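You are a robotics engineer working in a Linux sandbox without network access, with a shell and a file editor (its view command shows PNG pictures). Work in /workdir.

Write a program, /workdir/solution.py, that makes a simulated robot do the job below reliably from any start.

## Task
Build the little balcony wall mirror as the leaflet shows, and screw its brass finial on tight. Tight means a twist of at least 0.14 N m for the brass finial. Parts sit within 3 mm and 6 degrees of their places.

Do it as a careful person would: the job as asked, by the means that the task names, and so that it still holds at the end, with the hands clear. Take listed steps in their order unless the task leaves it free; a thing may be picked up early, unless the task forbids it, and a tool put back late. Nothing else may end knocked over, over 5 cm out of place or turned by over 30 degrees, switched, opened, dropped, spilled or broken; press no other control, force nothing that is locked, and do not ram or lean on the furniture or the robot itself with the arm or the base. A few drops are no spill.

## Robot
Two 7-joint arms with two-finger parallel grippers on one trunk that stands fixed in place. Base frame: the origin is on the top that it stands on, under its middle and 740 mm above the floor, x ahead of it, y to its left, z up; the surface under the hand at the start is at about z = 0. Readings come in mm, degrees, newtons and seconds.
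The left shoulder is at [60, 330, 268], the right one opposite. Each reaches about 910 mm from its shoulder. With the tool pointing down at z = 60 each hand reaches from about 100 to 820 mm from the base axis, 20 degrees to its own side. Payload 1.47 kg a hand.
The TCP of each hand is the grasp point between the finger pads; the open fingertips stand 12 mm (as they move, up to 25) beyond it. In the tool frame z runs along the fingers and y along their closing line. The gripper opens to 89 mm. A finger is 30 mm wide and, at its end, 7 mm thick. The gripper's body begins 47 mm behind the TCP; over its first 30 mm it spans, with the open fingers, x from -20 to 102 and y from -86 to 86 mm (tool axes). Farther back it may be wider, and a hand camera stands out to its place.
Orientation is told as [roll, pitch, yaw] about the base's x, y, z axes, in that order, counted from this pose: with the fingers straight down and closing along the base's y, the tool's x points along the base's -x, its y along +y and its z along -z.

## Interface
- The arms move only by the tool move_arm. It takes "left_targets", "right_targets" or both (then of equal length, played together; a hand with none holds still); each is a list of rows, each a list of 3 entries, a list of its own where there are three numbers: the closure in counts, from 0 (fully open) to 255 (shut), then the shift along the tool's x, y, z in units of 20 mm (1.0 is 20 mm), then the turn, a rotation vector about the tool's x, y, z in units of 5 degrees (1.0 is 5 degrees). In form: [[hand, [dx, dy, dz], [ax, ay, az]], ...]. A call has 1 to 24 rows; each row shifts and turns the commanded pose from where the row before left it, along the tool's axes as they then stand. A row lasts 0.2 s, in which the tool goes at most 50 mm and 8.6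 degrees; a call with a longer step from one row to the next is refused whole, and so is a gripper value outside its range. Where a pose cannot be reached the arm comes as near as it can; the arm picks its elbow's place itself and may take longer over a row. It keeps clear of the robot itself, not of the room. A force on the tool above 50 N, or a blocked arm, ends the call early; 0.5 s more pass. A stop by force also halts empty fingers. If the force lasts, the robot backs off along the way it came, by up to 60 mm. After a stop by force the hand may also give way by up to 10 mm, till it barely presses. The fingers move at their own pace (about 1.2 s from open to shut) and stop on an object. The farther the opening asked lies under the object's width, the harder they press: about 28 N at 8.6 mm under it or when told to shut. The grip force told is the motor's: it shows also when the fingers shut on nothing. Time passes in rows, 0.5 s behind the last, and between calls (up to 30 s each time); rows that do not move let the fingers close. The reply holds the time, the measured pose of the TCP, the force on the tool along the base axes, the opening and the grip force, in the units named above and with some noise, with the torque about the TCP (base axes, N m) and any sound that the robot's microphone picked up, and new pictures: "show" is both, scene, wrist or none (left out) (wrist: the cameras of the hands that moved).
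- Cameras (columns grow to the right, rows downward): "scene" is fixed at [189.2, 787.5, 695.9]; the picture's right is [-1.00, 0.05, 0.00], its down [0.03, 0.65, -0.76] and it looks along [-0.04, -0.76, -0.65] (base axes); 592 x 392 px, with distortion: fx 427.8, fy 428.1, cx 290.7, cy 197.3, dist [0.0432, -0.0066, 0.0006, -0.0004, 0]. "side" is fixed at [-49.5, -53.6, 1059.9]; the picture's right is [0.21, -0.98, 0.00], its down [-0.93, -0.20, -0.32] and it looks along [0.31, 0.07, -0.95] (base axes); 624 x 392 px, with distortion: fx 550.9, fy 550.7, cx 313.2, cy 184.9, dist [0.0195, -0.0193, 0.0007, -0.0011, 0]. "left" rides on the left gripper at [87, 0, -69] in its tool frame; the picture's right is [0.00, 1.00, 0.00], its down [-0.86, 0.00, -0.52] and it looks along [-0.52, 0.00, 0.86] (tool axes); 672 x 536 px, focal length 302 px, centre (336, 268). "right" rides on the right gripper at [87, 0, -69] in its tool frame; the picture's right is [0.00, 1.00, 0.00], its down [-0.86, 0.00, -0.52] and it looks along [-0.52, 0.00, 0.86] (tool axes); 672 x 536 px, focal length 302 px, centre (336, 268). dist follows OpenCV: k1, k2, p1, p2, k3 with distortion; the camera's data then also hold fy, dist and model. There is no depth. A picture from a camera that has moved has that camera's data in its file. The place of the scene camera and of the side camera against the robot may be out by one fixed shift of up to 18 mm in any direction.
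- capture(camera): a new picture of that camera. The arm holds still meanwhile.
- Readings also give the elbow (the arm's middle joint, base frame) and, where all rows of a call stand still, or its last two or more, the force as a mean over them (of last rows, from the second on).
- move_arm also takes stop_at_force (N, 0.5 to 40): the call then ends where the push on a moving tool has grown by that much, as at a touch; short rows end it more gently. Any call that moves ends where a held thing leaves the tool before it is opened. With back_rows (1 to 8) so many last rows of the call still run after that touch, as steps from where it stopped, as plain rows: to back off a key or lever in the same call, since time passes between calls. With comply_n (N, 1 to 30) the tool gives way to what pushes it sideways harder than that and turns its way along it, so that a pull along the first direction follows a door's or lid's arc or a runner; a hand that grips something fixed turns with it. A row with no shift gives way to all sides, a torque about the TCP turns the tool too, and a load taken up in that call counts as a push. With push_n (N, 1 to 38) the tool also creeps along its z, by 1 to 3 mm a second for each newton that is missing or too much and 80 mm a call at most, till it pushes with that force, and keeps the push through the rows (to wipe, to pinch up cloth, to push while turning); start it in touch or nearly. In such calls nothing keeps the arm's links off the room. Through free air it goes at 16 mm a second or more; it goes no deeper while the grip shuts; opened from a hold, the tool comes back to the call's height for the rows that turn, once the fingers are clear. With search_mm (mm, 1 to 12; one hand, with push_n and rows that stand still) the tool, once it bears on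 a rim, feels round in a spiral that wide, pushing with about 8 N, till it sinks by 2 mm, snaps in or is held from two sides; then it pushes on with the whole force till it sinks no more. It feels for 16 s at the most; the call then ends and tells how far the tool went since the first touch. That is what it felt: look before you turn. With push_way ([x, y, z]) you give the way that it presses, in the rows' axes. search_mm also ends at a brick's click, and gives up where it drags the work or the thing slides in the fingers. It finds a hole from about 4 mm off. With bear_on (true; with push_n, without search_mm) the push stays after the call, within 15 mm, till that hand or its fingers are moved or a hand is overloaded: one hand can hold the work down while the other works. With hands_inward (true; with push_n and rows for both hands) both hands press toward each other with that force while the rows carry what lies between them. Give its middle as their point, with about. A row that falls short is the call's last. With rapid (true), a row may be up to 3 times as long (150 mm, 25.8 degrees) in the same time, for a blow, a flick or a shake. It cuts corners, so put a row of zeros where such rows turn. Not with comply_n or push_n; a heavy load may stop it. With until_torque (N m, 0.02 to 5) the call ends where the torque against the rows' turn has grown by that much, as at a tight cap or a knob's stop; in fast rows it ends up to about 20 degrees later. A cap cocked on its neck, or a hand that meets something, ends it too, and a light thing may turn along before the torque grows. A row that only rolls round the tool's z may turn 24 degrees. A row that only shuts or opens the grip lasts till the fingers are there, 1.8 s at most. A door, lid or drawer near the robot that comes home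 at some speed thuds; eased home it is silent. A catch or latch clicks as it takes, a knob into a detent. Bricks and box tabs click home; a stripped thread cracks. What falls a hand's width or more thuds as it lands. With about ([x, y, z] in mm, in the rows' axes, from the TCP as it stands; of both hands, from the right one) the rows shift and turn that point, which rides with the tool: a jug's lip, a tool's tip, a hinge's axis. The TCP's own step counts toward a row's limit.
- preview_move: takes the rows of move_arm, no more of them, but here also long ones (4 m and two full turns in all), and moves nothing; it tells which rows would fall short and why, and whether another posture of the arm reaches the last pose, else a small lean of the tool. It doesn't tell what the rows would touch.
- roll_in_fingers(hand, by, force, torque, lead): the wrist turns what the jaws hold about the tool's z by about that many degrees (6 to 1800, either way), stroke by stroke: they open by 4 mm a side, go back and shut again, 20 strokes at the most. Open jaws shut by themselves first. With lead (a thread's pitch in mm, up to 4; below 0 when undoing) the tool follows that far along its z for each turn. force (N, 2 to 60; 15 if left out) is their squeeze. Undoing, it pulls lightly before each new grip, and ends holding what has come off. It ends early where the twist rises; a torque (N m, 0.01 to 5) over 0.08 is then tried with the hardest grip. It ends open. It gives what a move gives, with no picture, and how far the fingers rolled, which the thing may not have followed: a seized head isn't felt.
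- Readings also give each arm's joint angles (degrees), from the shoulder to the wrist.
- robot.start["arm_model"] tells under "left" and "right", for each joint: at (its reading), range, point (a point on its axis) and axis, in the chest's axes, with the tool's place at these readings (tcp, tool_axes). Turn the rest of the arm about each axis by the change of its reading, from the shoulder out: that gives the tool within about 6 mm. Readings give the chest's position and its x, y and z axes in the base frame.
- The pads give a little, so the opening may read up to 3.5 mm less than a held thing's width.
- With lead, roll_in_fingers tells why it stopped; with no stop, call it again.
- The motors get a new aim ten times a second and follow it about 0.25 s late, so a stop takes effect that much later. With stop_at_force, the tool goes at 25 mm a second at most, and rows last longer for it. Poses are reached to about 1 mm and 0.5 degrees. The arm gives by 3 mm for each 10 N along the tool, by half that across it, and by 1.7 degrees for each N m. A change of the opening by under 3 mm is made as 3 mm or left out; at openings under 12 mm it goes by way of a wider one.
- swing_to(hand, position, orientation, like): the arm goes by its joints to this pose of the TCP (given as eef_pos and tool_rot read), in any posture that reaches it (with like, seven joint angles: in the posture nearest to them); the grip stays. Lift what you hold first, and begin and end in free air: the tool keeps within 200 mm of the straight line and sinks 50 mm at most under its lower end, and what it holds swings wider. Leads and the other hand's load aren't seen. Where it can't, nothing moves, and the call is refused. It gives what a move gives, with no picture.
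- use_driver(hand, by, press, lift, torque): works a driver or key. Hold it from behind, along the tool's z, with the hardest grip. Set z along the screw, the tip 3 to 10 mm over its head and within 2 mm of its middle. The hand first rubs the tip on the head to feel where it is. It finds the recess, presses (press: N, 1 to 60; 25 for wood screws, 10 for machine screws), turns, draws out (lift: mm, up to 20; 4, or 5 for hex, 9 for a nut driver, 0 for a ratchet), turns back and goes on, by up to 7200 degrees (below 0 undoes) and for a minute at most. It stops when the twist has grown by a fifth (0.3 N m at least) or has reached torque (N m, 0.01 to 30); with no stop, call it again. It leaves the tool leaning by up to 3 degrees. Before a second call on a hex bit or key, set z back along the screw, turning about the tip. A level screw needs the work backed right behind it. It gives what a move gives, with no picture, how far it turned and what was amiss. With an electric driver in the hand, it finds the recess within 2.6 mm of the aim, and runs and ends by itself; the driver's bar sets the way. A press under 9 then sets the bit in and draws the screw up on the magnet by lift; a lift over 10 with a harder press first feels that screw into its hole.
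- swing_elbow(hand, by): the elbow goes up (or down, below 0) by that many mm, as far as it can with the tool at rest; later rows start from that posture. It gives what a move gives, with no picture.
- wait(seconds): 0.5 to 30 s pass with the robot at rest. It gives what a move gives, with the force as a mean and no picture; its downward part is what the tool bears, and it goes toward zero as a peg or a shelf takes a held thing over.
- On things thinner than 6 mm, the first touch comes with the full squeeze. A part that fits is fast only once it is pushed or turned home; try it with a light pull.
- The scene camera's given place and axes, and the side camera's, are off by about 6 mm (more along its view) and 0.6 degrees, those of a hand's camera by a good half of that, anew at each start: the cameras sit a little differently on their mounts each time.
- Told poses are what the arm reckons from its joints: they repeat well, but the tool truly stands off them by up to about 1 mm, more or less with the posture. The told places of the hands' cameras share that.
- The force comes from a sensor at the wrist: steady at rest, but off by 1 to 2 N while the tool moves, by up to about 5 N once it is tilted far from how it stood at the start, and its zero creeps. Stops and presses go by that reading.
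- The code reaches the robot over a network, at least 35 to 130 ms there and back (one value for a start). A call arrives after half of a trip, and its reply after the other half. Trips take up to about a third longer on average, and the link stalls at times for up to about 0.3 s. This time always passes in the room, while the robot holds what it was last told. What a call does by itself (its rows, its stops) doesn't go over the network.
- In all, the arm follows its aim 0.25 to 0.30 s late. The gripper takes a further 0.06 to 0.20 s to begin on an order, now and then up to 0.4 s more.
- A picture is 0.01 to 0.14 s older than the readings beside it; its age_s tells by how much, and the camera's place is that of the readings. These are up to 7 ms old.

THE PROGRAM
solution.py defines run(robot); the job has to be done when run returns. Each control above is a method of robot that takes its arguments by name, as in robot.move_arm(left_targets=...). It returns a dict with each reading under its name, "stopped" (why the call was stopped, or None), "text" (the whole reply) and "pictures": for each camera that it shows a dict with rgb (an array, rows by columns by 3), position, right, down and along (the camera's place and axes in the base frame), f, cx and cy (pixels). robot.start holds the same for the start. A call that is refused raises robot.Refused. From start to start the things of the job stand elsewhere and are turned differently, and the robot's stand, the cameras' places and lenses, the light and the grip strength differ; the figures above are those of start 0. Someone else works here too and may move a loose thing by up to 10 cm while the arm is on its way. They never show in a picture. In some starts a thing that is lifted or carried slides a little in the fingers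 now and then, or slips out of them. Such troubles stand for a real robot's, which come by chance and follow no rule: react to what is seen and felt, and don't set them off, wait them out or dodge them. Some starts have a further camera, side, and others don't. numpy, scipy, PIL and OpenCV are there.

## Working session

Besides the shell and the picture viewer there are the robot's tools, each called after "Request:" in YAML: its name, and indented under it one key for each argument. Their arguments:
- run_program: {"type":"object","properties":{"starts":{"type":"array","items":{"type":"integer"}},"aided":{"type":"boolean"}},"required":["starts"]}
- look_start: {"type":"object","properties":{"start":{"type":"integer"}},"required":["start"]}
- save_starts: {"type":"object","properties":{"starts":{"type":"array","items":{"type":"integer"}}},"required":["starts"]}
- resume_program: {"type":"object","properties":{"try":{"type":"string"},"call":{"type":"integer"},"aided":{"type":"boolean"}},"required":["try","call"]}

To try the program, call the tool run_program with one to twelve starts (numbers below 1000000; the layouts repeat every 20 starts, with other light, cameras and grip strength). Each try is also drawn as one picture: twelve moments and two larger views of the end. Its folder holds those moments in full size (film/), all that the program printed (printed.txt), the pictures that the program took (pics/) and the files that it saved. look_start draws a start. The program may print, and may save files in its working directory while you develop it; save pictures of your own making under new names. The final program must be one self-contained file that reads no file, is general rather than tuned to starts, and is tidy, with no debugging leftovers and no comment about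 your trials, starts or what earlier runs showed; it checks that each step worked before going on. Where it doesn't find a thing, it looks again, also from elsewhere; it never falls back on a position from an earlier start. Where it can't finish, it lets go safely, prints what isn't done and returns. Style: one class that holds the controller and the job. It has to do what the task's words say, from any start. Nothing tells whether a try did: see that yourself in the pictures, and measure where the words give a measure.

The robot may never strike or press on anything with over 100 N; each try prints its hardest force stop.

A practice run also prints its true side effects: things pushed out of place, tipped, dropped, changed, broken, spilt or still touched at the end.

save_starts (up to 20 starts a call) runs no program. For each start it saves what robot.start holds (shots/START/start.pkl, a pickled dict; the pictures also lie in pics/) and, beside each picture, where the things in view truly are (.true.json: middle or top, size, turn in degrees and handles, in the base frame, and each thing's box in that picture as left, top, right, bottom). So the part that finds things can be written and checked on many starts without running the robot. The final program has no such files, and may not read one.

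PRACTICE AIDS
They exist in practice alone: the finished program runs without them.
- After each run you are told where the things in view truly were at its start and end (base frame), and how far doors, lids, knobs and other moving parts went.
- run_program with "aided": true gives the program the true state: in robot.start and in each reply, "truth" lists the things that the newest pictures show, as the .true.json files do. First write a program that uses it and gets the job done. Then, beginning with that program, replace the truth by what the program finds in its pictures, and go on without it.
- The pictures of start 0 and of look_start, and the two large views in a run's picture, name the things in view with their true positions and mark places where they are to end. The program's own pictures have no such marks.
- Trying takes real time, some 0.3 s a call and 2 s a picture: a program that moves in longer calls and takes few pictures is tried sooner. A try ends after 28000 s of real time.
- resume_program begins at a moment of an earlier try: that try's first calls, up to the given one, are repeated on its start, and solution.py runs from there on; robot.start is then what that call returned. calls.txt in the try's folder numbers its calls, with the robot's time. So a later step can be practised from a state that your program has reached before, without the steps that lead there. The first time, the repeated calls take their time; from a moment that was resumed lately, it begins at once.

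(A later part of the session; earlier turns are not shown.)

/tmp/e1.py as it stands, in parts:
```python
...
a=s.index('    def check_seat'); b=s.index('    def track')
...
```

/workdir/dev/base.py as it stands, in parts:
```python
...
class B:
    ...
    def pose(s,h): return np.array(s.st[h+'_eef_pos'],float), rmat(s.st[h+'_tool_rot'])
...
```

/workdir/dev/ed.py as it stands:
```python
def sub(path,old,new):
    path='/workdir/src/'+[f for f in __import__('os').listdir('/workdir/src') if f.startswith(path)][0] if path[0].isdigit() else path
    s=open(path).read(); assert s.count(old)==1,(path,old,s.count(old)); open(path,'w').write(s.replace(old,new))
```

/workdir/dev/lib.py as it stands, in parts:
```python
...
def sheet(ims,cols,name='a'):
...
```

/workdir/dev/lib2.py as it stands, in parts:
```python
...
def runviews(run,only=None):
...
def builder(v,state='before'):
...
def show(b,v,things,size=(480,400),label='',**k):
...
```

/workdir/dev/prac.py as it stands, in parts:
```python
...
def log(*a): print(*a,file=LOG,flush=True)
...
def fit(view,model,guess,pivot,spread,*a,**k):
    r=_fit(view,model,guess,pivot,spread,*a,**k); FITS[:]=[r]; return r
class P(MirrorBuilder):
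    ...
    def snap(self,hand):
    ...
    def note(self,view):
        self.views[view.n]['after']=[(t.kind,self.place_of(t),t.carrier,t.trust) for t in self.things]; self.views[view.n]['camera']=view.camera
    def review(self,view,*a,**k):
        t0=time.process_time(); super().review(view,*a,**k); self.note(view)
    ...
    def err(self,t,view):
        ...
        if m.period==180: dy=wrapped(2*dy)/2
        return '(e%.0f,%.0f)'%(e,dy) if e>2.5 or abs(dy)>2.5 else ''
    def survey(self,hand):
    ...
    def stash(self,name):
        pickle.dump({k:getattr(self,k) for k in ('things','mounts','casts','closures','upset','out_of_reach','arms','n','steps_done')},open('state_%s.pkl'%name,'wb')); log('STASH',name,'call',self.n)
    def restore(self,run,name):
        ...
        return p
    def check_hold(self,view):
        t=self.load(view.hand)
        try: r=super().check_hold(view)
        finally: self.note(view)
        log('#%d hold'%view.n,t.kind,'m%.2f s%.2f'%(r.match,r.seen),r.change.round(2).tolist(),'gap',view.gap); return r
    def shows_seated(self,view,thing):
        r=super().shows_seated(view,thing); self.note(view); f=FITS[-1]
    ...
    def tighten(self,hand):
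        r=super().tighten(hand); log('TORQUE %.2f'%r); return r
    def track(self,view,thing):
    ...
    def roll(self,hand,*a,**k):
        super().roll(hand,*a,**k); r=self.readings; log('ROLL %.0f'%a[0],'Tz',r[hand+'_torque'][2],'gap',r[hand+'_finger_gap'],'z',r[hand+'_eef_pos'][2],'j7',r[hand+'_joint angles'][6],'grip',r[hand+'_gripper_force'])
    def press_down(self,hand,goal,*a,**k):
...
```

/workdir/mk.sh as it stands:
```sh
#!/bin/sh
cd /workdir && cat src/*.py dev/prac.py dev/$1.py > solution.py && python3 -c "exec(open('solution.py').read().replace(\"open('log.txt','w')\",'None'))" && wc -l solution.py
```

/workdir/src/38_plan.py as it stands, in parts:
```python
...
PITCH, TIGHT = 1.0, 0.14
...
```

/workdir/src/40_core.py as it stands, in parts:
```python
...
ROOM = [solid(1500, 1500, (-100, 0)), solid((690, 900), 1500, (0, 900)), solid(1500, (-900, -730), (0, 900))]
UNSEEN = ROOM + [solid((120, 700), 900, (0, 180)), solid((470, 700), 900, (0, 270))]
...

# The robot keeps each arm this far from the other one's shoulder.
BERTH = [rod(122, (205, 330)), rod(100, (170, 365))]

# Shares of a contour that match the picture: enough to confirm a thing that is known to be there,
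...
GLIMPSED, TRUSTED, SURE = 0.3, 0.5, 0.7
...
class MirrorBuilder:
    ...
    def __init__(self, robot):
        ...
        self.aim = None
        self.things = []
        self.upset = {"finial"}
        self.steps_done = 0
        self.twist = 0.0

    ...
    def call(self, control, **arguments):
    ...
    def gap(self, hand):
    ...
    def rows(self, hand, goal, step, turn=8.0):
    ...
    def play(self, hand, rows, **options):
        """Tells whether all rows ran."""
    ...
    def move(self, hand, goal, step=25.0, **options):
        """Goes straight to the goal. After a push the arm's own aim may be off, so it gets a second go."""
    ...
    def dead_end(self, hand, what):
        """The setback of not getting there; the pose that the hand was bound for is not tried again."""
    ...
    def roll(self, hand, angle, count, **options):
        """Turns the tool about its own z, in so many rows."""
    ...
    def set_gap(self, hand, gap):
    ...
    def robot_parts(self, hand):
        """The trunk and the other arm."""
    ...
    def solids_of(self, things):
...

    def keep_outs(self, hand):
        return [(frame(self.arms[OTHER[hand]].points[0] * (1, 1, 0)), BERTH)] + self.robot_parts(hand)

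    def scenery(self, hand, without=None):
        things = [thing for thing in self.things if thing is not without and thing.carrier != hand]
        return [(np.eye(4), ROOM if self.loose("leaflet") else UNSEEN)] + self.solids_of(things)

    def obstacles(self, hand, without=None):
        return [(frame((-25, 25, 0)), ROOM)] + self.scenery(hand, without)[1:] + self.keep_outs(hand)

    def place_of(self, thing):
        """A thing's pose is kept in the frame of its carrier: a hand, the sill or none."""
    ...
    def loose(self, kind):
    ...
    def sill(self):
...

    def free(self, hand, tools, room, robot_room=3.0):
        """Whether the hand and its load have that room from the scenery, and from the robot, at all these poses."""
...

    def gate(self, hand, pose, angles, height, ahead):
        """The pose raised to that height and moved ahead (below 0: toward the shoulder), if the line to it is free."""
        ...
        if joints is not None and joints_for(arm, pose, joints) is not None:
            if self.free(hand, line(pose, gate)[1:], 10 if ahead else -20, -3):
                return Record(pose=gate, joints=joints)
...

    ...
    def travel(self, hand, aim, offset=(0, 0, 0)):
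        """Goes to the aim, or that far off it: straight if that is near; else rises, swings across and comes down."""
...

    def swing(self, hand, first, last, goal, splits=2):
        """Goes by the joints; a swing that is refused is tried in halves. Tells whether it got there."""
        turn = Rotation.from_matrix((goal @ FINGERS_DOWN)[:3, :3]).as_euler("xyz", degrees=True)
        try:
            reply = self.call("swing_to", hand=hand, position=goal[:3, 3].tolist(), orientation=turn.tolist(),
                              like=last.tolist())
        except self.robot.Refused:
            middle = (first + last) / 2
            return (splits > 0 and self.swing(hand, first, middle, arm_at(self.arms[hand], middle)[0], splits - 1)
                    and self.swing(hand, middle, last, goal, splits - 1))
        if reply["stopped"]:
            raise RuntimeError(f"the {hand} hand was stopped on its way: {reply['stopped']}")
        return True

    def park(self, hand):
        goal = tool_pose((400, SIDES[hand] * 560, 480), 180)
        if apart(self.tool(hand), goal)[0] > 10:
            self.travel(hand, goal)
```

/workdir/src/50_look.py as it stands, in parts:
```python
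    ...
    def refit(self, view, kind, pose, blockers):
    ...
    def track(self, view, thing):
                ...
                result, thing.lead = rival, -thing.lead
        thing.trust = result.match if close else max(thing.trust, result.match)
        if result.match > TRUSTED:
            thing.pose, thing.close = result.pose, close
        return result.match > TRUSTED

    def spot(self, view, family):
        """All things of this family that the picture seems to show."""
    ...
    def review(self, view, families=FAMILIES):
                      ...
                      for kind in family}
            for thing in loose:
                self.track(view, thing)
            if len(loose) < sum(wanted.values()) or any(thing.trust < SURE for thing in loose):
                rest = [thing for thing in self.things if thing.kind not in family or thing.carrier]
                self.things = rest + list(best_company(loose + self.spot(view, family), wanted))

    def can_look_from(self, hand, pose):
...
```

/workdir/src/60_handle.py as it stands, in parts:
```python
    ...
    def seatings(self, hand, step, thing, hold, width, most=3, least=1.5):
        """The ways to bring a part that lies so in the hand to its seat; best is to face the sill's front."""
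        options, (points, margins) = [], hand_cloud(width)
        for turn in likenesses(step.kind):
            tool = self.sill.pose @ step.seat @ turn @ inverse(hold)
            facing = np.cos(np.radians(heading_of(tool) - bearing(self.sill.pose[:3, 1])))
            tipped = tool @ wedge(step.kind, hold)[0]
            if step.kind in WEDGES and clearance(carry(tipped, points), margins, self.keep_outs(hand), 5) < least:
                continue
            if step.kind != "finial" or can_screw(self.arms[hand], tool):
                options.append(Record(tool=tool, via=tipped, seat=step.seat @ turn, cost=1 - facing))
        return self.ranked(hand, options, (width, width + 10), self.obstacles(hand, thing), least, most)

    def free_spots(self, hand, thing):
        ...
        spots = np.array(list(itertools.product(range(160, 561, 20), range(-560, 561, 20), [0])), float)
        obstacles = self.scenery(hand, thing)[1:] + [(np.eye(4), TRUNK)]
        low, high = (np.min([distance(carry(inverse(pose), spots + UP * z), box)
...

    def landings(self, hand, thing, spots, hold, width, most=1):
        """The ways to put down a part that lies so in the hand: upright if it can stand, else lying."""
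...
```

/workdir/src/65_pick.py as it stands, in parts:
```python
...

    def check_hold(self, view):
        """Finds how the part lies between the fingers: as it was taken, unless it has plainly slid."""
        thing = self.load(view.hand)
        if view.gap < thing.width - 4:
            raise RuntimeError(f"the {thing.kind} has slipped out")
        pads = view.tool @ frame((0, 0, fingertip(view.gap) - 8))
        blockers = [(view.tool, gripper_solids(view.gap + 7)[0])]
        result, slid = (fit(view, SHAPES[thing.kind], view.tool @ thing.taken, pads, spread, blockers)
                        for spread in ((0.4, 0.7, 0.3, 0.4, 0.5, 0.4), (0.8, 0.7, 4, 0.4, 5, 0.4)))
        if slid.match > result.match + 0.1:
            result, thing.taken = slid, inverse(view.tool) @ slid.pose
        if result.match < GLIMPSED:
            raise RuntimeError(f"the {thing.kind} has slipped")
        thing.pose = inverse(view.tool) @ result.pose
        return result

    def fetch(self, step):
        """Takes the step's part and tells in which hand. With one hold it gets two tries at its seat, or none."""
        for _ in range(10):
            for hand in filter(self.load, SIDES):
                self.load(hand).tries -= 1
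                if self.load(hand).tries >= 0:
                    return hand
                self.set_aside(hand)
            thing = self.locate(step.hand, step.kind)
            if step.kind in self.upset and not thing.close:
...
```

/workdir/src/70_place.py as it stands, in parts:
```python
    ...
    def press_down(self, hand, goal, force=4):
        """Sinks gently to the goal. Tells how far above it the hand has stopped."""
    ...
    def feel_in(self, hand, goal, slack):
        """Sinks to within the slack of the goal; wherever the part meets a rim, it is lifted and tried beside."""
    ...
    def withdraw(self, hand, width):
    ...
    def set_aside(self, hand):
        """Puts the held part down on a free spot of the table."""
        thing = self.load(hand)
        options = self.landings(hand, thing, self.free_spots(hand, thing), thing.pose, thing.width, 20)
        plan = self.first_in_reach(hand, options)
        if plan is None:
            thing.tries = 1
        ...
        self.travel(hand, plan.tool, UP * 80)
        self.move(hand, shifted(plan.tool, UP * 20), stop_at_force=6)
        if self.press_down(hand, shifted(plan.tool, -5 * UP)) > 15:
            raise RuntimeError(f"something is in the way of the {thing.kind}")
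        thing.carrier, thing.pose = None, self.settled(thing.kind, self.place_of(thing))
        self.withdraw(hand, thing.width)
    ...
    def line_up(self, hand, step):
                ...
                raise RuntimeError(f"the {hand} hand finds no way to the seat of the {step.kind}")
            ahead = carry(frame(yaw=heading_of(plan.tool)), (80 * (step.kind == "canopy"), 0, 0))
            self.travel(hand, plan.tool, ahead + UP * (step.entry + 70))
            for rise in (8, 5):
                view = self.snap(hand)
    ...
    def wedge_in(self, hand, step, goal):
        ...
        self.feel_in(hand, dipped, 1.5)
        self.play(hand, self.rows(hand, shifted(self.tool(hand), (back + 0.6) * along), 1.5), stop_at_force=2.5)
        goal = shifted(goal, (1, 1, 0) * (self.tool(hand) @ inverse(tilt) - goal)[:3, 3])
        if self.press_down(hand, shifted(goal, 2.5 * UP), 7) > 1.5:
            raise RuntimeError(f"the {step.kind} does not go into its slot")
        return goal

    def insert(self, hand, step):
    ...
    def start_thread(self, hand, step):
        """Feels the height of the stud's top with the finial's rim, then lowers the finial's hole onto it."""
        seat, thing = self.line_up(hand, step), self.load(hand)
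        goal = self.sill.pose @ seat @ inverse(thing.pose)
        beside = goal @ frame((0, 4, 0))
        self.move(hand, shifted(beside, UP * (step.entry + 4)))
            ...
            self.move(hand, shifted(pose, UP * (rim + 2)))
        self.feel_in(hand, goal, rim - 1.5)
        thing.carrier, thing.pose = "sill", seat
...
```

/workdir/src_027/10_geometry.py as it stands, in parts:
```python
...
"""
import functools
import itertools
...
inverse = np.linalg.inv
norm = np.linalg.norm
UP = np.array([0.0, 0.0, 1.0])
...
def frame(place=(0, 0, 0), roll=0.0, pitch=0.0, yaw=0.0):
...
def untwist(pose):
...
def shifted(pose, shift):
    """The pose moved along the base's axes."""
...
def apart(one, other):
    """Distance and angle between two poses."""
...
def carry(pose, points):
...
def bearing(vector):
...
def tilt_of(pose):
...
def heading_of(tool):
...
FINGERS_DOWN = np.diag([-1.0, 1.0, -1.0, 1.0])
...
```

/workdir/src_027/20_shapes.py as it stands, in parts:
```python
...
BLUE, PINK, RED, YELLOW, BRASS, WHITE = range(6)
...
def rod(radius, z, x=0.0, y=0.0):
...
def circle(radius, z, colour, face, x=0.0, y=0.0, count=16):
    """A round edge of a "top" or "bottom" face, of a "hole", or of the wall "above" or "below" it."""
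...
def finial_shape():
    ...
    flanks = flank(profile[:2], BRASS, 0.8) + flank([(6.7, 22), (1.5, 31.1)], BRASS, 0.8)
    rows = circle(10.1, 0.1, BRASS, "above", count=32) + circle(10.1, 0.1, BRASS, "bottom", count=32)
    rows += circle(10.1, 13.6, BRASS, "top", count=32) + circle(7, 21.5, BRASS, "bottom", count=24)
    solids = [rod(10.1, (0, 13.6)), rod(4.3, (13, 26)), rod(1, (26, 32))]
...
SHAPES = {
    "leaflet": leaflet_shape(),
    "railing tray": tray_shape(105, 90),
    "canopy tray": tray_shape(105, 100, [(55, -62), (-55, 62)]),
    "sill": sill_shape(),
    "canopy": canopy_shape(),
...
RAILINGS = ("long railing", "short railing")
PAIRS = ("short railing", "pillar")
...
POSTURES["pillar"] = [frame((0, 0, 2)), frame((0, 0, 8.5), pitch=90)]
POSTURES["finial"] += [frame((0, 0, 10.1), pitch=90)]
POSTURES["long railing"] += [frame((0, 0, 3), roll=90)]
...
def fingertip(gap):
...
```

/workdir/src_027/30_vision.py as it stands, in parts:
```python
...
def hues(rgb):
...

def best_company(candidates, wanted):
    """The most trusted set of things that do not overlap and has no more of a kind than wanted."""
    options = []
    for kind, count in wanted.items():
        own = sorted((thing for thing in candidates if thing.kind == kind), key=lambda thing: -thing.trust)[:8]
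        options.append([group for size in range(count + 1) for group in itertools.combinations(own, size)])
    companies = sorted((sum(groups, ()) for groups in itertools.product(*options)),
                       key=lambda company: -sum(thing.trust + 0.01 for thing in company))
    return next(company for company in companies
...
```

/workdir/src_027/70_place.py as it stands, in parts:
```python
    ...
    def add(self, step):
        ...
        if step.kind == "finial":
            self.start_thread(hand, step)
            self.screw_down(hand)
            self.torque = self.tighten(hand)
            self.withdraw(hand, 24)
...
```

```bash
cd /workdir; cat > /tmp/e3.py <<'E'
exec(open('/workdir/dev/ed.py').read())
# postures
sub('20','''POSTURES["finial"] += [frame((0, 0, 10.1), pitch=90)]''','''POSTURES["finial"] += [frame((0, 0, 10.1), pitch=90), frame((0, 0, 14.4), pitch=112)]''')
# room
sub('40','''    def keep_outs(self, hand):
        return [(frame(self.arms[OTHER[hand]].points[0] * (1, 1, 0)), BERTH)] + self.robot_parts(hand)

    def scenery(self, hand, without=None):
        things = [thing for thing in self.things if thing is not without and thing.carrier != hand]
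        return [(np.eye(4), ROOM if self.loose("leaflet") else UNSEEN)] + self.solids_of(things)

    def obstacles(self, hand, without=None):
        return [(frame((-25, 25, 0)), ROOM)] + self.scenery(hand, without)[1:] + self.keep_outs(hand)
''','''    def berth(self, hand):
        return [(frame(self.arms[OTHER[hand]].points[0] * (1, 1, 0)), BERTH)]

    def keep_outs(self, hand):
        return self.berth(hand) + self.robot_parts(hand)

    def scenery(self, hand, without=None):
        return self.solids_of(thing for thing in self.things if thing is not without and thing.carrier != hand)

    def obstacles(self, hand, without=None):
        return [(frame((-25, 25, 0)), ROOM)] + self.scenery(hand, without) + self.keep_outs(hand)
''')
s=open('/workdir/src/40_core.py').read(); a=s.index('    def free('); b=s.index('    def gate(')
s=s[:a]+'''    def free(self, hand, tools, room, robot_room=3.0, walls=True):
        """Whether the hand and its load have that room from the scenery, and from the robot, at all these poses."""
        points, margins = hand_cloud(round(self.gap(hand)))
        load = self.load(hand)
        held = carry(load.pose, SHAPES[load.kind].points) if load else np.zeros((0, 3))
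        body = np.vstack([points, held]), np.pad(margins, (0, len(held)))
        tips = np.vstack([(0, 0, 0), held]), np.r_[TCP_BERTH, np.full(len(held), LOAD_BERTH)]
        scenery = self.scenery(hand) + walls * [(np.eye(4), ROOM if self.loose("leaflet") else UNSEEN)]
        demands = ((*tips, self.berth(hand), robot_room), (*body, scenery, room), (*body, self.keep_outs(hand), robot_room))
        return all(clearance(carry(tool, cloud), extra, obstacles, least + 1) > least
                   for first in (2, 0, 1, 3) for tool in tools[first::4] for cloud, extra, obstacles, least in demands)

'''+s[b:]
open('/workdir/src/40_core.py','w').write(s)
sub('40','''10 if ahead else -20, -3):''','''10 if ahead else -20, -3, walls=False):''')
sub('40','''# The robot keeps each arm this far from the other one's shoulder.
BERTH = [rod(122, (205, 330)), rod(100, (170, 365))]
''','''# Each hand keeps this far from the other arm's shoulder; its TCP and its load keep farther off by so much.
BERTH = [rod(122, (205, 330)), rod(100, (170, 365))]
TCP_BERTH, LOAD_BERTH = 52, 28
''')
sub('60','''self.scenery(hand, thing)[1:] +''','''self.scenery(hand, thing) +''')
sub('60','''        options, (points, margins) = [], hand_cloud(width)
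''','''        above = carry(shifted(self.sill.pose @ step.seat, UP * (step.entry + 70)), SHAPES[step.kind].points)
        if clearance(above, LOAD_BERTH, self.berth(hand)) < least + 3:
            return []
        options, (points, margins) = [], hand_cloud(width)
''')
sub('60','''            facing = np.cos(np.radians(heading_of(tool) - bearing(self.sill.pose[:3, 1])))
''','''            facing = np.cos(np.radians(heading_of(tool) - bearing(self.sill.pose[:3, 1])))
            blind = step.kind in PAIRS + RAILINGS and facing < -0.5
''')
sub('60','''cost=1 - facing))''','''cost=1 - facing + 3 * blind))''')
# swing
s=open('/workdir/src/40_core.py').read(); a=s.index('    def swing('); b=s.index('    def park(')
s=s[:a]+'''    def swing(self, hand, first, last, goal, splits=2):
        """Goes by the joints, and tells whether it got there.

        The robot would leave a wide arc for a way of its own, so that is gone in halves, as is a refused swing.
        """
        middle = (first + last) / 2
        start, *arc, end = (arm_at(self.arms[hand], angles)[0] for angles in np.linspace(first, last, 9))
        chord = np.linspace(start[:3, 3], end[:3, 3], 50)
        if all(norm(chord - pose[:3, 3], axis=1).min() < 120 and pose[2, 3] > chord[:, 2].min() - 30 for pose in arc):
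            turn = Rotation.from_matrix((goal @ FINGERS_DOWN)[:3, :3]).as_euler("xyz", degrees=True)
            try:
                if self.call("swing_to", hand=hand, position=goal[:3, 3].tolist(), orientation=turn.tolist(),
                             like=last.tolist())["stopped"]:
                    raise RuntimeError(f"the {hand} hand was stopped on its way: {self.readings['stopped']}")
                return True
            except self.robot.Refused:
                splits -= 1
        return (splits >= 0 and self.swing(hand, first, middle, arc[3], splits)
                and self.swing(hand, middle, last, goal, splits))

'''+s[b:]
open('/workdir/src/40_core.py','w').write(s)
# arbitration
sub('30','''def best_company(candidates, wanted):
    """The most trusted set of things that do not overlap and has no more of a kind than wanted."""
    options = []
    for kind, count in wanted.items():
        own = sorted((thing for thing in candidates if thing.kind == kind), key=lambda thing: -thing.trust)[:8]
''','''def best_company(candidates, wanted):
    """The set of things with the most merit that do not overlap and has no more of a kind than wanted."""
    options = []
    for kind, count in wanted.items():
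        own = sorted((thing for thing in candidates if thing.kind == kind), key=lambda thing: -thing.merit)[:8]
''')
sub('30','''-sum(thing.trust + 0.01 for thing in company))''','''-sum(thing.merit + 0.01 for thing in company))''')
sub('50','''            for thing in loose:
                self.track(view, thing)
            if len(loose) < sum(wanted.values()) or any(thing.trust < SURE for thing in loose):
                rest = [thing for thing in self.things if thing.kind not in family or thing.carrier]
                self.things = rest + list(best_company(loose + self.spot(view, family), wanted))
''','''            upset = [self.track(view, thing) and thing.close and thing.kind in self.upset for thing in loose]
            if len(loose) < sum(wanted.values()) or any(upset) or any(thing.trust < SURE for thing in loose):
                candidates = loose + self.spot(view, family)
                for thing in candidates:
                    thing.merit = thing.trust + self.backing(thing)
                rest = [thing for thing in self.things if thing.kind not in family or thing.carrier]
                self.things = rest + list(best_company(candidates, wanted))
        self.memory = [view] + [other for other in self.memory if max(apart(view.camera, other.camera)) > 10][:5]
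''')
sub('50','''    def review(self''','''    def backing(self, thing):
        """How well earlier pictures bear out the posture of a thing that may lie in several ways."""
        if thing.kind not in self.upset or thing.trust < TRUSTED:
            return 0.0
        model, total = SHAPES[thing.kind], 0.0
        for view in self.memory:
            result = fit(view, model, thing.pose, frame(carry(thing.pose, model.middle)), (1, 1, 0.5, 0.3, 0.3, 2),
                         self.blockers(view, self.loose(thing.kind)), (3, 2, 2))
            total += result.match * result.seen * min(1, detail(view, thing.kind, thing.pose) / 40) ** 2
        return total

    def review(self''')
sub('40','''        self.things = []
''','''        self.things = []
        self.memory = []
''')
# hold
s=open('/workdir/src/65_pick.py').read(); a=s.index('    def check_hold('); b=s.index('    def fetch(')
s=s[:a]+'''    def check_hold(self, view):
        """Finds how the part lies between the fingers: as it was taken, unless it has plainly slid or swung."""
        thing = self.load(view.hand)
        if view.gap < thing.width - 4:
            raise RuntimeError(f"the {thing.kind} has slipped out")
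        pads = frame((0, 0, fingertip(view.gap) - 8))
        blockers = [(view.tool, gripper_solids(view.gap + 7)[0])] + self.blockers(view, [thing])[1:]

        def attempt(slide, swing, spread=(0.8, 0.7, 4, 0.4, 5, 0.4)):
            guess = view.tool @ pads @ frame((0, 0, slide), pitch=swing) @ inverse(pads) @ thing.taken
            return fit(view, SHAPES[thing.kind], guess, view.tool @ pads, spread, blockers)

        kept, slid = attempt(0, 0, (0.4, 0.7, 0.3, 0.4, 0.5, 0.4)), attempt(0, 0)
        if kept.seen < 0.4:
            return
        if max(kept.match, slid.match) < 0.6:
            others = [attempt(slide, swing) for slide in (0, 8) for swing in range(-90, 91, 10)]
            slid = max([slid] + others, key=lambda result: result.match * min(result.seen / 0.6, 1) - 0.1 * (result is not slid))
        if max(kept.match, slid.match) < GLIMPSED:
            raise RuntimeError(f"the {thing.kind} lies in the fingers in no known way")
        if slid.match > kept.match + 0.1:
            kept, thing.taken = slid, inverse(view.tool) @ slid.pose
        thing.pose = inverse(view.tool) @ kept.pose

'''+s[b:]
open('/workdir/src/65_pick.py','w').write(s)
sub('70','''        thing = self.load(hand)
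        options = self.landings(''','''        thing = self.load(hand)
        with contextlib.suppress(RuntimeError):
            self.check_hold(self.snap(hand))
        options = self.landings(''')
sub('10','import functools','import contextlib\nimport functools')
sub('70','''        self.move(hand, shifted(plan.tool, UP * 20), stop_at_force=6)
        if self.press_down(hand, shifted(plan.tool, -5 * UP)) > 15:
            raise RuntimeError(f"something is in the way of the {thing.kind}")
''','''        if (not self.play(hand, self.rows(hand, shifted(plan.tool, UP * 15), 25), stop_at_force=6)
                or self.press_down(hand, shifted(plan.tool, -5 * UP)) > 15):
            raise self.dead_end(hand, f"meets something where it would put the {thing.kind} down")
''')
sub('70','''            ahead = carry(frame(yaw=heading_of(plan.tool)), (80 * (step.kind == "canopy"), 0, 0))
            self.travel(hand, plan.tool, ahead + UP * (step.entry + 70))
''','''            offsets = [carry(frame(yaw=heading_of(plan.tool)), (ahead, 0, step.entry + 70)) for ahead in (80, 40, 0)]
            self.travel(hand, plan.tool, next(
                (offset for offset in offsets if step.kind == "canopy"
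                 and self.free(hand, [shifted(plan.tool, offset)], 20, 15)), offsets[-1]))
''')
sub('70','''        self.play(hand, self.rows(hand, shifted(self.tool(hand), (back + 0.6) * along), 1.5), stop_at_force=2.5)
        goal = shifted(goal, (1, 1, 0) * (self.tool(hand) @ inverse(tilt) - goal)[:3, 3])
        if self.press_down(hand, shifted(goal, 2.5 * UP), 7) > 1.5:
            raise RuntimeError(f"the {step.kind} does not go into its slot")
        return goal
''','''        for slide in (back + 0.6, 1.2, 1.2, 1.2):
            self.play(hand, self.rows(hand, shifted(self.tool(hand), slide * along), 1.5), stop_at_force=2.5)
            dipped = self.tool(hand)
            goal = shifted(goal, (1, 1, 0) * (dipped @ inverse(tilt) - goal)[:3, 3])
            if self.press_down(hand, shifted(goal, 2.5 * UP), 6) < 1.0 and not self.readings["stopped"]:
                return goal
            self.move(hand, dipped)
        raise RuntimeError(f"the {step.kind} does not go into its slot")
''')
s=open('/workdir/src/70_place.py').read(); a=s.index('        self.feel_in(hand, goal, rim - 1.5)')
s=s[:a]+'''        sunk = rim - self.feel_in(hand, goal, rim - 1.5)
        thing.carrier, thing.pose = "sill", seat
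        return step.entry - sunk

    def tighten(self, hand):
        """One stroke, in which the mirror is pressed onto the table so that it stays. Gives the twist reached."""
        zero, torques, turned = self.readings[hand + "_torque"][2], [0.0, 0.0], 0
        self.set_gap(hand, 0)
        while turned < 200:
            best = max(np.convolve(torques, (0.5, 0.5), "valid"))
            if best >= TIGHT + 0.05 or (best >= TIGHT + 0.03 and torques[-1] < best - 0.04):
                break
            angle = 3 if torques[-1] > 0.05 else 10
            self.roll(hand, angle, 2, push_n=6 + 15 * best)
            torques.append(self.readings[hand + "_torque"][2] - zero)
            turned += angle
        return best

    def fasten(self, hand, height):
        """Spins the finial down from that height to just above the dome, then tightens it stroke by stroke."""
        start = heading_of(self.tool(hand))
        self.closures[hand] = round(255 * (1 - 30 / 88.9))
        self.call("roll_in_fingers", hand=hand, by=np.clip(360 * (height - 0.8) / PITCH, 360, 1800), lead=PITCH, torque=0.05)
        for _ in range(7):
            level = self.tool(hand)[2, 3]
            self.set_gap(hand, 30)
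            self.move(hand, shifted(self.tool(hand), 8 * UP))
            self.roll(hand, 45 - (start - heading_of(self.tool(hand)) + 45) % 360, 15)
            self.move(hand, shifted(self.tool(hand), (level - self.tool(hand)[2, 3]) * UP), 4.0)
            self.twist = self.tighten(hand)
            if self.twist >= TIGHT + 0.03:
                return self.withdraw(hand, 24)
        raise RuntimeError("the finial does not get tight")

'''
open('/workdir/src/70_place.py','w').write(s)
sub('70','''lowers the finial's hole onto it."""''','''lowers the finial's hole onto it.

        Gives the height from which it has yet to be screwed down.
        """''')
sub('80','''                self.start_thread(hand, step)
                self.fasten(hand)
''','''                self.fasten(hand, self.start_thread(hand, step))
''')
p='/workdir/dev/prac.py'
sub(p,'''        try: r=super().check_hold(view)
        finally: self.note(view)
        log('#%d hold'%view.n,t.kind,'m%.2f s%.2f'%(r.match,r.seen),r.change.round(2).tolist(),'gap',view.gap); return r
''','''        old=t.pose; del FITS[:]
        try: super().check_hold(view)
        finally:
            self.note(view)
            log('#%d hold'%view.n,t.kind,' '.join('m%.2f s%.2f'%(r.match,r.seen) for r in FITS[:2]),'wide%.2f'%max(r.match for r in FITS[2:]) if FITS[2:] else '',untwist(t.pose@inverse(old)).round(1).tolist(),'gap',view.gap)
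''')
sub(p,'FITS[:]=[r]; return r','FITS.append(r); del FITS[:-60]; return r')
sub(p,"log('ROLL %.0f'%a[0],'Tz',r[hand+'_torque'][2],'gap',r[hand+'_finger_gap'],'z',r[hand+'_eef_pos'][2],'j7',r[hand+'_joint angles'][6],'grip',r[hand+'_gripper_force'])","self.rolls=self.rolls+('%.0f:%.2f'%(a[0],r[hand+'_torque'][2]),)\n    rolls=()")
sub(p,"log('TORQUE %.2f'%r); return r","log('TORQUE %.2f'%r,'z',self.tool(hand)[2,3].round(1),'grip',self.readings[hand+'_gripper_force'],' '.join(self.rolls)); self.rolls=(); return r")
sub(p,"'arms','n','steps_done')","'arms','n','steps_done','twist')")
E
python3 /tmp/e3.py && ./mk.sh run_a; cat > dev/t42.py <<'E'
# replay finial reviews
exec(open('/workdir/dev/lib2.py').read())
for run,lo,hi in (('029_start1',390,560),('029_start16',345,420),('029_start12',200,230),('029_start9',290,400),('029_start2',340,420)):
    V=runviews(run,range(lo,hi)); b=None
    for n,v in V.items():
        if 'after' not in vars(v) or any(c in SIDES for k,p,c,t in v.before): continue
        if b is None: b=builder(v,'before'); [setattr(t,'close',False) for t in b.things]
        b.readings.update(v.readings); t0=time.time(); b.review(v,[('finial',)])
        tr=[x for x in v.truth or [] if 'finial' in x['name']]
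        for t in b.loose('finial'): print(run[-7:],n,'d%.0f'%detail(v,'finial',t.pose),'%.2f'%t.trust,'tilt %.0f'%tilt_of(t.pose),'yaw %.0f'%bearing(t.pose[:3,2]),carry(t.pose,(0,0,16)).round(1),tr and (tr[0]['centre'],tr[0]['tilt']),'%.1fs'%(time.time()-t0))
E
python3 dev/t42.py
```

```text
1769 solution.py
_start1 413 d16 0.98 tilt 90 yaw -138 [470.4 205.9  10. ] ([469.0, 206.0, 8.0], 113) 1.8s
_start1 416 d28 0.92 tilt 112 yaw -137 [469.2 206.    7.8] ([469.0, 206.0, 8.0], 113) 2.2s
_start1 425 d33 0.97 tilt 112 yaw -138 [469.6 206.1   8. ] ([469.0, 206.0, 8.0], 113) 1.9s
_start1 433 d32 0.98 tilt 112 yaw -137 [469.4 205.5   8.1] ([469.0, 206.0, 8.0], 113) 1.7s
_start1 445 d32 0.87 tilt 112 yaw -137 [469.  205.8   7.6] ([469.0, 206.0, 8.0], 113) 2.2s
_start1 448 d43 0.86 tilt 112 yaw -138 [468.3 206.    6.8] ([469.0, 206.0, 8.0], 113) 1.9s
_start1 451 d10 0.86 tilt 112 yaw -136 [468.9 205.    8.4] ([469.0, 206.0, 8.0], 113) 0.0s
_start1 454 d28 0.86 tilt 112 yaw -137 [468.8 205.7   8. ] ([469.0, 206.0, 8.0], 113) 2.2s
_start1 464 d33 0.97 tilt 112 yaw -138 [469.2 205.8   8.1] ([469.0, 206.0, 8.0], 113) 2.0s
_start1 467 d46 0.78 tilt 112 yaw -138 [470.8 206.3   7.3] ([469.0, 206.0, 8.0], 113) 1.5s
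_start1 475 d32 0.98 tilt 112 yaw -137 [469.5 204.9   8.1] ([469.0, 206.0, 8.0], 113) 1.9s
_start1 478 d47 0.81 tilt 112 yaw -139 [470.3 206.4   6.8] ([469.0, 206.0, 8.0], 113) 1.5s
_start1 494 d34 0.89 tilt 112 yaw -120 [420.2 218.1   8.2] ([419.0, 218.0, 8.0], 113) 2.3s
_start1 502 d32 0.95 tilt 112 yaw -119 [420.4 217.5   8.1] ([419.0, 218.0, 8.0], 113) 1.7s
_start1 514 d33 0.96 tilt 112 yaw -120 [420.5 217.8   8.1] ([419.0, 218.0, 8.0], 113) 2.2s
_start1 517 d46 0.77 tilt 112 yaw -120 [420.5 217.9   7.5] ([419.0, 218.0, 8.0], 113) 2.0s
_start1 526 d32 0.96 tilt 112 yaw -120 [420.3 217.4   8. ] ([419.0, 218.0, 8.0], 113) 2.1s
_start1 538 d32 0.90 tilt 112 yaw -119 [420.  217.2   7.7] ([419.0, 218.0, 8.0], 113) 2.6s
_start1 546 d29 0.81 tilt 112 yaw -120 [419.4 217.2   7.5] ([419.0, 218.0, 8.0], 113) 1.8s
_start1 555 d32 0.98 tilt 112 yaw -120 [420.4 217.9   8.1] ([419.0, 218.0, 8.0], 113) 1.9s
start16 355 d30 0.71 tilt 90 yaw -80 [ 231.3 -403.1   14.8] ([232.0, -404.0, 13.0], 112) 1.1s
start16 363 d38 0.34 tilt 90 yaw -80 [ 231.3 -403.1   14.8] ([232.0, -404.0, 13.0], 112) 1.3s
start16 365 d15 0.86 tilt 0 yaw -142 [ 230.4 -396.7   20.9] ([232.0, -404.0, 13.0], 112) 0.9s
start16 368 d28 0.68 tilt 112 yaw -76 [ 231.9 -403.8   12.6] ([232.0, -404.0, 13.0], 112) 0.7s
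start16 380 d30 0.57 tilt 112 yaw -77 [ 231.7 -403.2   13.2] ([232.0, -404.0, 13.0], 112) 1.8s
start16 388 d38 0.40 tilt 112 yaw -77 [ 231.7 -403.2   13.2] ([232.0, -404.0, 13.0], 112) 1.3s
start16 390 d14 0.69 tilt 112 yaw -77 [ 231.2 -403.    13.3] ([232.0, -404.0, 13.0], 112) 0.7s
start16 393 d28 0.69 tilt 112 yaw -75 [ 232.  -403.7   12.7] ([232.0, -404.0, 13.0], 112) 0.7s
start16 405 d30 0.54 tilt 112 yaw -77 [ 231.5 -403.5   13.1] ([232.0, -404.0, 13.0], 112) 1.3s
start16 413 d38 0.40 tilt 112 yaw -77 [ 231.5 -403.5   13.1] ([232.0, -404.0, 13.0], 112) 1.2s
start16 415 d14 0.63 tilt 112 yaw -77 [ 231.2 -403.2   13.3] ([232.0, -404.0, 13.0], 112) 0.9s
start16 418 d28 0.73 tilt 112 yaw -76 [ 232.3 -403.9   12.9] ([232.0, -404.0, 13.0], 112) 0.7s
start12 214 d17 0.90 tilt 90 yaw -105 [203.7 -95.4  14.8] ([203.0, -95.0, 15.0], 90) 0.0s
start12 222 d28 0.66 tilt 112 yaw -124 [201.4 -96.7  13.1] ([203.0, -95.0, 15.0], 90) 0.8s
start12 225 d37 0.62 tilt 90 yaw -108 [201.4 -95.   14.2] ([203.0, -95.0, 15.0], 90) 0.6s
_start9 290 d45 0.93 tilt 90 yaw 139 [ 154.2 -189.6   10. ] ([154.0, -189.0, 10.0], 90) 0.0s
_start9 314 d20 0.93 tilt 90 yaw 139 [ 154.2 -189.6   10. ] ([154.0, -189.0, 10.0], 90) 0.0s
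_start9 326 d34 0.98 tilt 90 yaw 140 [ 153.9 -189.1    9.4] ([154.0, -189.0, 10.0], 90) 1.7s
_start9 329 d59 0.98 tilt 90 yaw 140 [ 153.3 -189.2    9.9] ([154.0, -189.0, 10.0], 90) 0.0s
_start9 359 d20 0.98 tilt 90 yaw 140 [ 153.3 -189.2    9.9] ([154.0, -189.0, 10.0], 90) 0.0s
_start9 363 d28 0.89 tilt 90 yaw 140 [ 153.2 -189.     9.7] ([154.0, -189.0, 10.0], 90) 0.6s
_start9 377 d35 0.88 tilt 90 yaw 141 [ 154.2 -189.9    9.5] ([154.0, -189.0, 10.0], 90) 1.6s
_start9 380 d53 0.94 tilt 90 yaw 140 [ 153.7 -191.1    9.6] ([154.0, -189.0, 10.0], 90) 0.7s
_start9 398 d17 0.94 tilt 90 yaw 140 [ 153.7 -191.1    9.6] ([401.0, 181.0, 10.0], 90) 0.0s
_start2 345 d17 0.92 tilt 90 yaw -119 [ 123.  -161.3    9.8] ([122.0, -160.0, 10.0], 90) 0.0s
_start2 361 d31 0.79 tilt 90 yaw -120 [ 121.6 -160.5    9.6] ([122.0, -160.0, 10.0], 90) 1.2s
_start2 364 d44 0.86 tilt 90 yaw -119 [ 121.3 -161.3    8.4] ([122.0, -160.0, 10.0], 90) 1.5s
_start2 382 d16 0.86 tilt 90 yaw -119 [ 121.3 -161.3    8.4] ([437.0, 223.0, 10.0], 90) 0.0s
_start2 390 d11 0.86 tilt 90 yaw -119 [ 121.3 -161.3    8.4] ([437.0, 223.0, 10.0], 90) 0.0s
_start2 393 d12 0.86 tilt 90 yaw -119 [ 121.3 -161.3    8.4] ([437.0, 223.0, 10.0], 90) 0.0s
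_start2 409 d15 0.86 tilt 90 yaw -119 [ 121.3 -161.3    8.4] ([454.0, 130.0, 16.0], 0) 0.0s
_start2 416 d17 0.86 tilt 90 yaw -119 [ 121.3 -161.3    8.4] ([454.0, 130.0, 16.0], 0) 0.0s
_start2 419 d19 0.86 tilt 90 yaw -119 [ 121.3 -161.3    8.4] ([454.0, 130.0, 16.0], 0) 0.0s
```

```bash
cd /workdir; cat > dev/t43.py <<'E'
exec(open('/workdir/dev/lib2.py').read())
V=runviews('029_start16',[380,388,393,405]); ims=[]
for n,v in V.items():
    b=builder(v,'after'); t=b.loose('finial')[0]; t.pose=frame(yaw=-76)@POSTURES['finial'][2]; t.pose=shifted(t.pose,np.array([232,-403.7,13.2])-carry(t.pose,(0,0,16)))
    r=b.refit(v,'finial',t.pose,b.blockers(v,[t])); t.pose=r.pose; print(n,r.match,r.seen,r.change,v.gains)
    ims.append(show(b,v,[t],(370,330),str(n)))
    px=project(v,carry(t.pose,[(0,0,7),(0,0,24)])).astype(int); print([(v.image[y,x].round(),np.round(hues(v.image[y,x]),2)) for x,y in px])
sheet(ims,4)
E
python3 dev/t43.py
```

```text
380 0.5782031267540504 1.0 [-0.31  0.39 -0.18 -0.06 -0.01 -0.73 -0.43] [0.97 1.   1.04]
[(array([126.,  95.,  35.], dtype=float32), array([0.27, 0.9 , 4.62], dtype=float32)), (array([114.,  87.,  33.], dtype=float32), array([0.26, 0.88, 4.53], dtype=float32))]
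388 0.3952048479544767 1.0 [-0.15 -0.1  -0.58  0.02  0.    0.68 -0.41] [0.97 1.   1.04]
[(array([132., 100.,  38.], dtype=float32), array([0.27, 0.87, 4.66], dtype=float32)), (array([111.,  83.,  31.], dtype=float32), array([0.28, 0.88, 4.48], dtype=float32))]
393 0.6929686939151215 1.0 [ 0.4  -0.05 -0.38 -0.01 -0.    0.5  -0.53] [0.97 1.   1.04]
[(array([131.,  99.,  39.], dtype=float32), array([0.26, 0.85, 4.66], dtype=float32)), (array([112.,  84.,  31.], dtype=float32), array([0.27, 0.89, 4.5 ], dtype=float32))]
405 0.5449081629588763 1.0 [-0.49  0.19 -0.3  -0.05 -0.01 -1.13 -0.52] [0.97 1.   1.04]
[(array([115.,  87.,  32.], dtype=float32), array([0.27, 0.89, 4.53], dtype=float32)), (array([107.,  82.,  32.], dtype=float32), array([0.25, 0.83, 4.48], dtype=float32))]
```

View /workdir/pics/a.png

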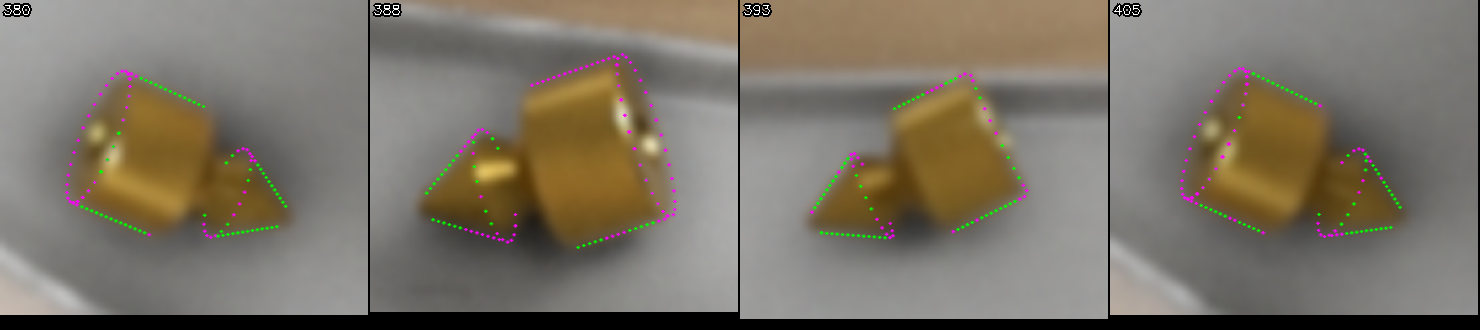

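```bash
cd /workdir; cat > /tmp/e4.py <<'E'
exec(open('/workdir/dev/ed.py').read())
sub('50','''        thing.trust = result.match if close else max(thing.trust, result.match)
        if result.match > TRUSTED:
''','''        if thing.kind in self.upset and thing.trust > TRUSTED and result.match > GLIMPSED and norm(result.change[:3]) < 2:
            result.match = max(result.match, TRUSTED + 0.01)
        thing.trust = result.match if close else max(thing.trust, result.match)
        if result.match > TRUSTED:
''')
sub('20','''circle(10.1, 0.1, BRASS, "bottom", count=32)''','''circle(10.1, 0.1, BRASS, "bottom", count=20)''')
sub('20','''circle(7, 21.5, BRASS, "bottom", count=24)''','''circle(7, 21.5, BRASS, "bottom", count=12)''')
sub('/workdir/dev/prac.py',"return '(e%.0f,%.0f)'%(e,dy) if e>2.5 or abs(dy)>2.5 else ''","dt=tilt_of(self.place_of(t))-x.get('tilt',0)\n        return '(e%.0f,%.0f,%.0f)'%(e,dy,dt) if e>2.5 or abs(dy)>2.5 or abs(dt)>5 else ''")
E
python3 /tmp/e4.py && ./mk.sh run_a; python3 dev/t42.py | grep "start16\|start12"; (timeout 500 python3 dev/t30.py 12,3,1 &  timeout 500 python3 dev/t30.py 8,2,7; wait)
```

```text
1772 solution.py
start16 355 d30 0.71 tilt 90 yaw -80 [ 231.3 -403.1   14.8] ([232.0, -404.0, 13.0], 112) 1.0s
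start16 363 d38 0.34 tilt 90 yaw -80 [ 231.3 -403.1   14.8] ([232.0, -404.0, 13.0], 112) 1.4s
start16 365 d14 0.66 tilt 112 yaw -78 [ 231.2 -402.4   13.2] ([232.0, -404.0, 13.0], 112) 0.7s
start16 368 d28 0.73 tilt 112 yaw -76 [ 232.2 -403.8   13. ] ([232.0, -404.0, 13.0], 112) 0.5s
start16 380 d30 0.64 tilt 112 yaw -77 [ 231.7 -403.3   13.2] ([232.0, -404.0, 13.0], 112) 1.4s
start16 388 d38 0.51 tilt 112 yaw -75 [ 231.8 -403.7   12.9] ([232.0, -404.0, 13.0], 112) 1.2s
start16 390 d14 0.73 tilt 112 yaw -79 [ 230.9 -402.7   13.2] ([232.0, -404.0, 13.0], 112) 0.7s
start16 393 d28 0.72 tilt 112 yaw -76 [ 232.3 -403.7   13. ] ([232.0, -404.0, 13.0], 112) 0.6s
start16 405 d30 0.63 tilt 112 yaw -77 [ 231.5 -403.4   13.1] ([232.0, -404.0, 13.0], 112) 1.2s
start16 413 d38 0.51 tilt 112 yaw -77 [ 231.6 -403.7   12.7] ([232.0, -404.0, 13.0], 112) 1.3s
start16 415 d14 0.57 tilt 112 yaw -79 [ 230.5 -401.5   13.3] ([232.0, -404.0, 13.0], 112) 0.8s
start16 418 d28 0.76 tilt 112 yaw -76 [ 232.2 -403.9   12.8] ([232.0, -404.0, 13.0], 112) 0.6s
start12 214 d17 0.90 tilt 90 yaw -105 [203.7 -95.3  14.8] ([203.0, -95.0, 15.0], 90) 0.0s
start12 222 d28 0.73 tilt 90 yaw -107 [203.2 -95.1  14.8] ([203.0, -95.0, 15.0], 90) 0.7s
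start12 225 d37 0.71 tilt 90 yaw -108 [201.5 -95.1  14.3] ([203.0, -95.0, 15.0], 90) 0.5s
8 l7> |l*9> l4> |l6> |l6> |l4> |r2> |l5> |r*28> r*17> r7>  [] 74s
12 l5> |l5> |l6> |l4> |l4> |r2> |r11>(103+60+0) |l*21> l8>  [] 80s
2 l5> |l5> |l6> |l2> |l4> |r2> |r13>(104+0+60) |l*22> l*15> l7>  [] 53s
3 l4> |l7> |l5> |l2> |l3> |r3> |r14> |r*16> r8>  [] 56s
1 l4> |l5> |l5> |l3> |l3> |r1> |l14> |r*25> r*15> r8>  [] 50s
7 l4> |l6> |l5> |l2> |l2> |r2> |l4> |r*30> r*17> r9>  [] 62s
```

```bash
cd /workdir; ls; wc -l src/*.py; ls runs | tail -15
```

```text
dev
mk.sh
mont.py
pics
runs
shots
solution.py
src
src_027
start0
tab.py
   98 src/10_geometry.py
  272 src/20_shapes.py
  276 src/30_vision.py
  108 src/35_arms.py
   89 src/38_plan.py
  215 src/40_core.py
  180 src/50_look.py
  128 src/60_handle.py
   86 src/65_pick.py
  172 src/70_place.py
   61 src/80_job.py
 1685 total
028_start7
029_start1
029_start10
029_start11
029_start12
029_start16
029_start2
029_start3
029_start4
029_start5
029_start6
029_start8
029_start9
030_start1
031_start7
```

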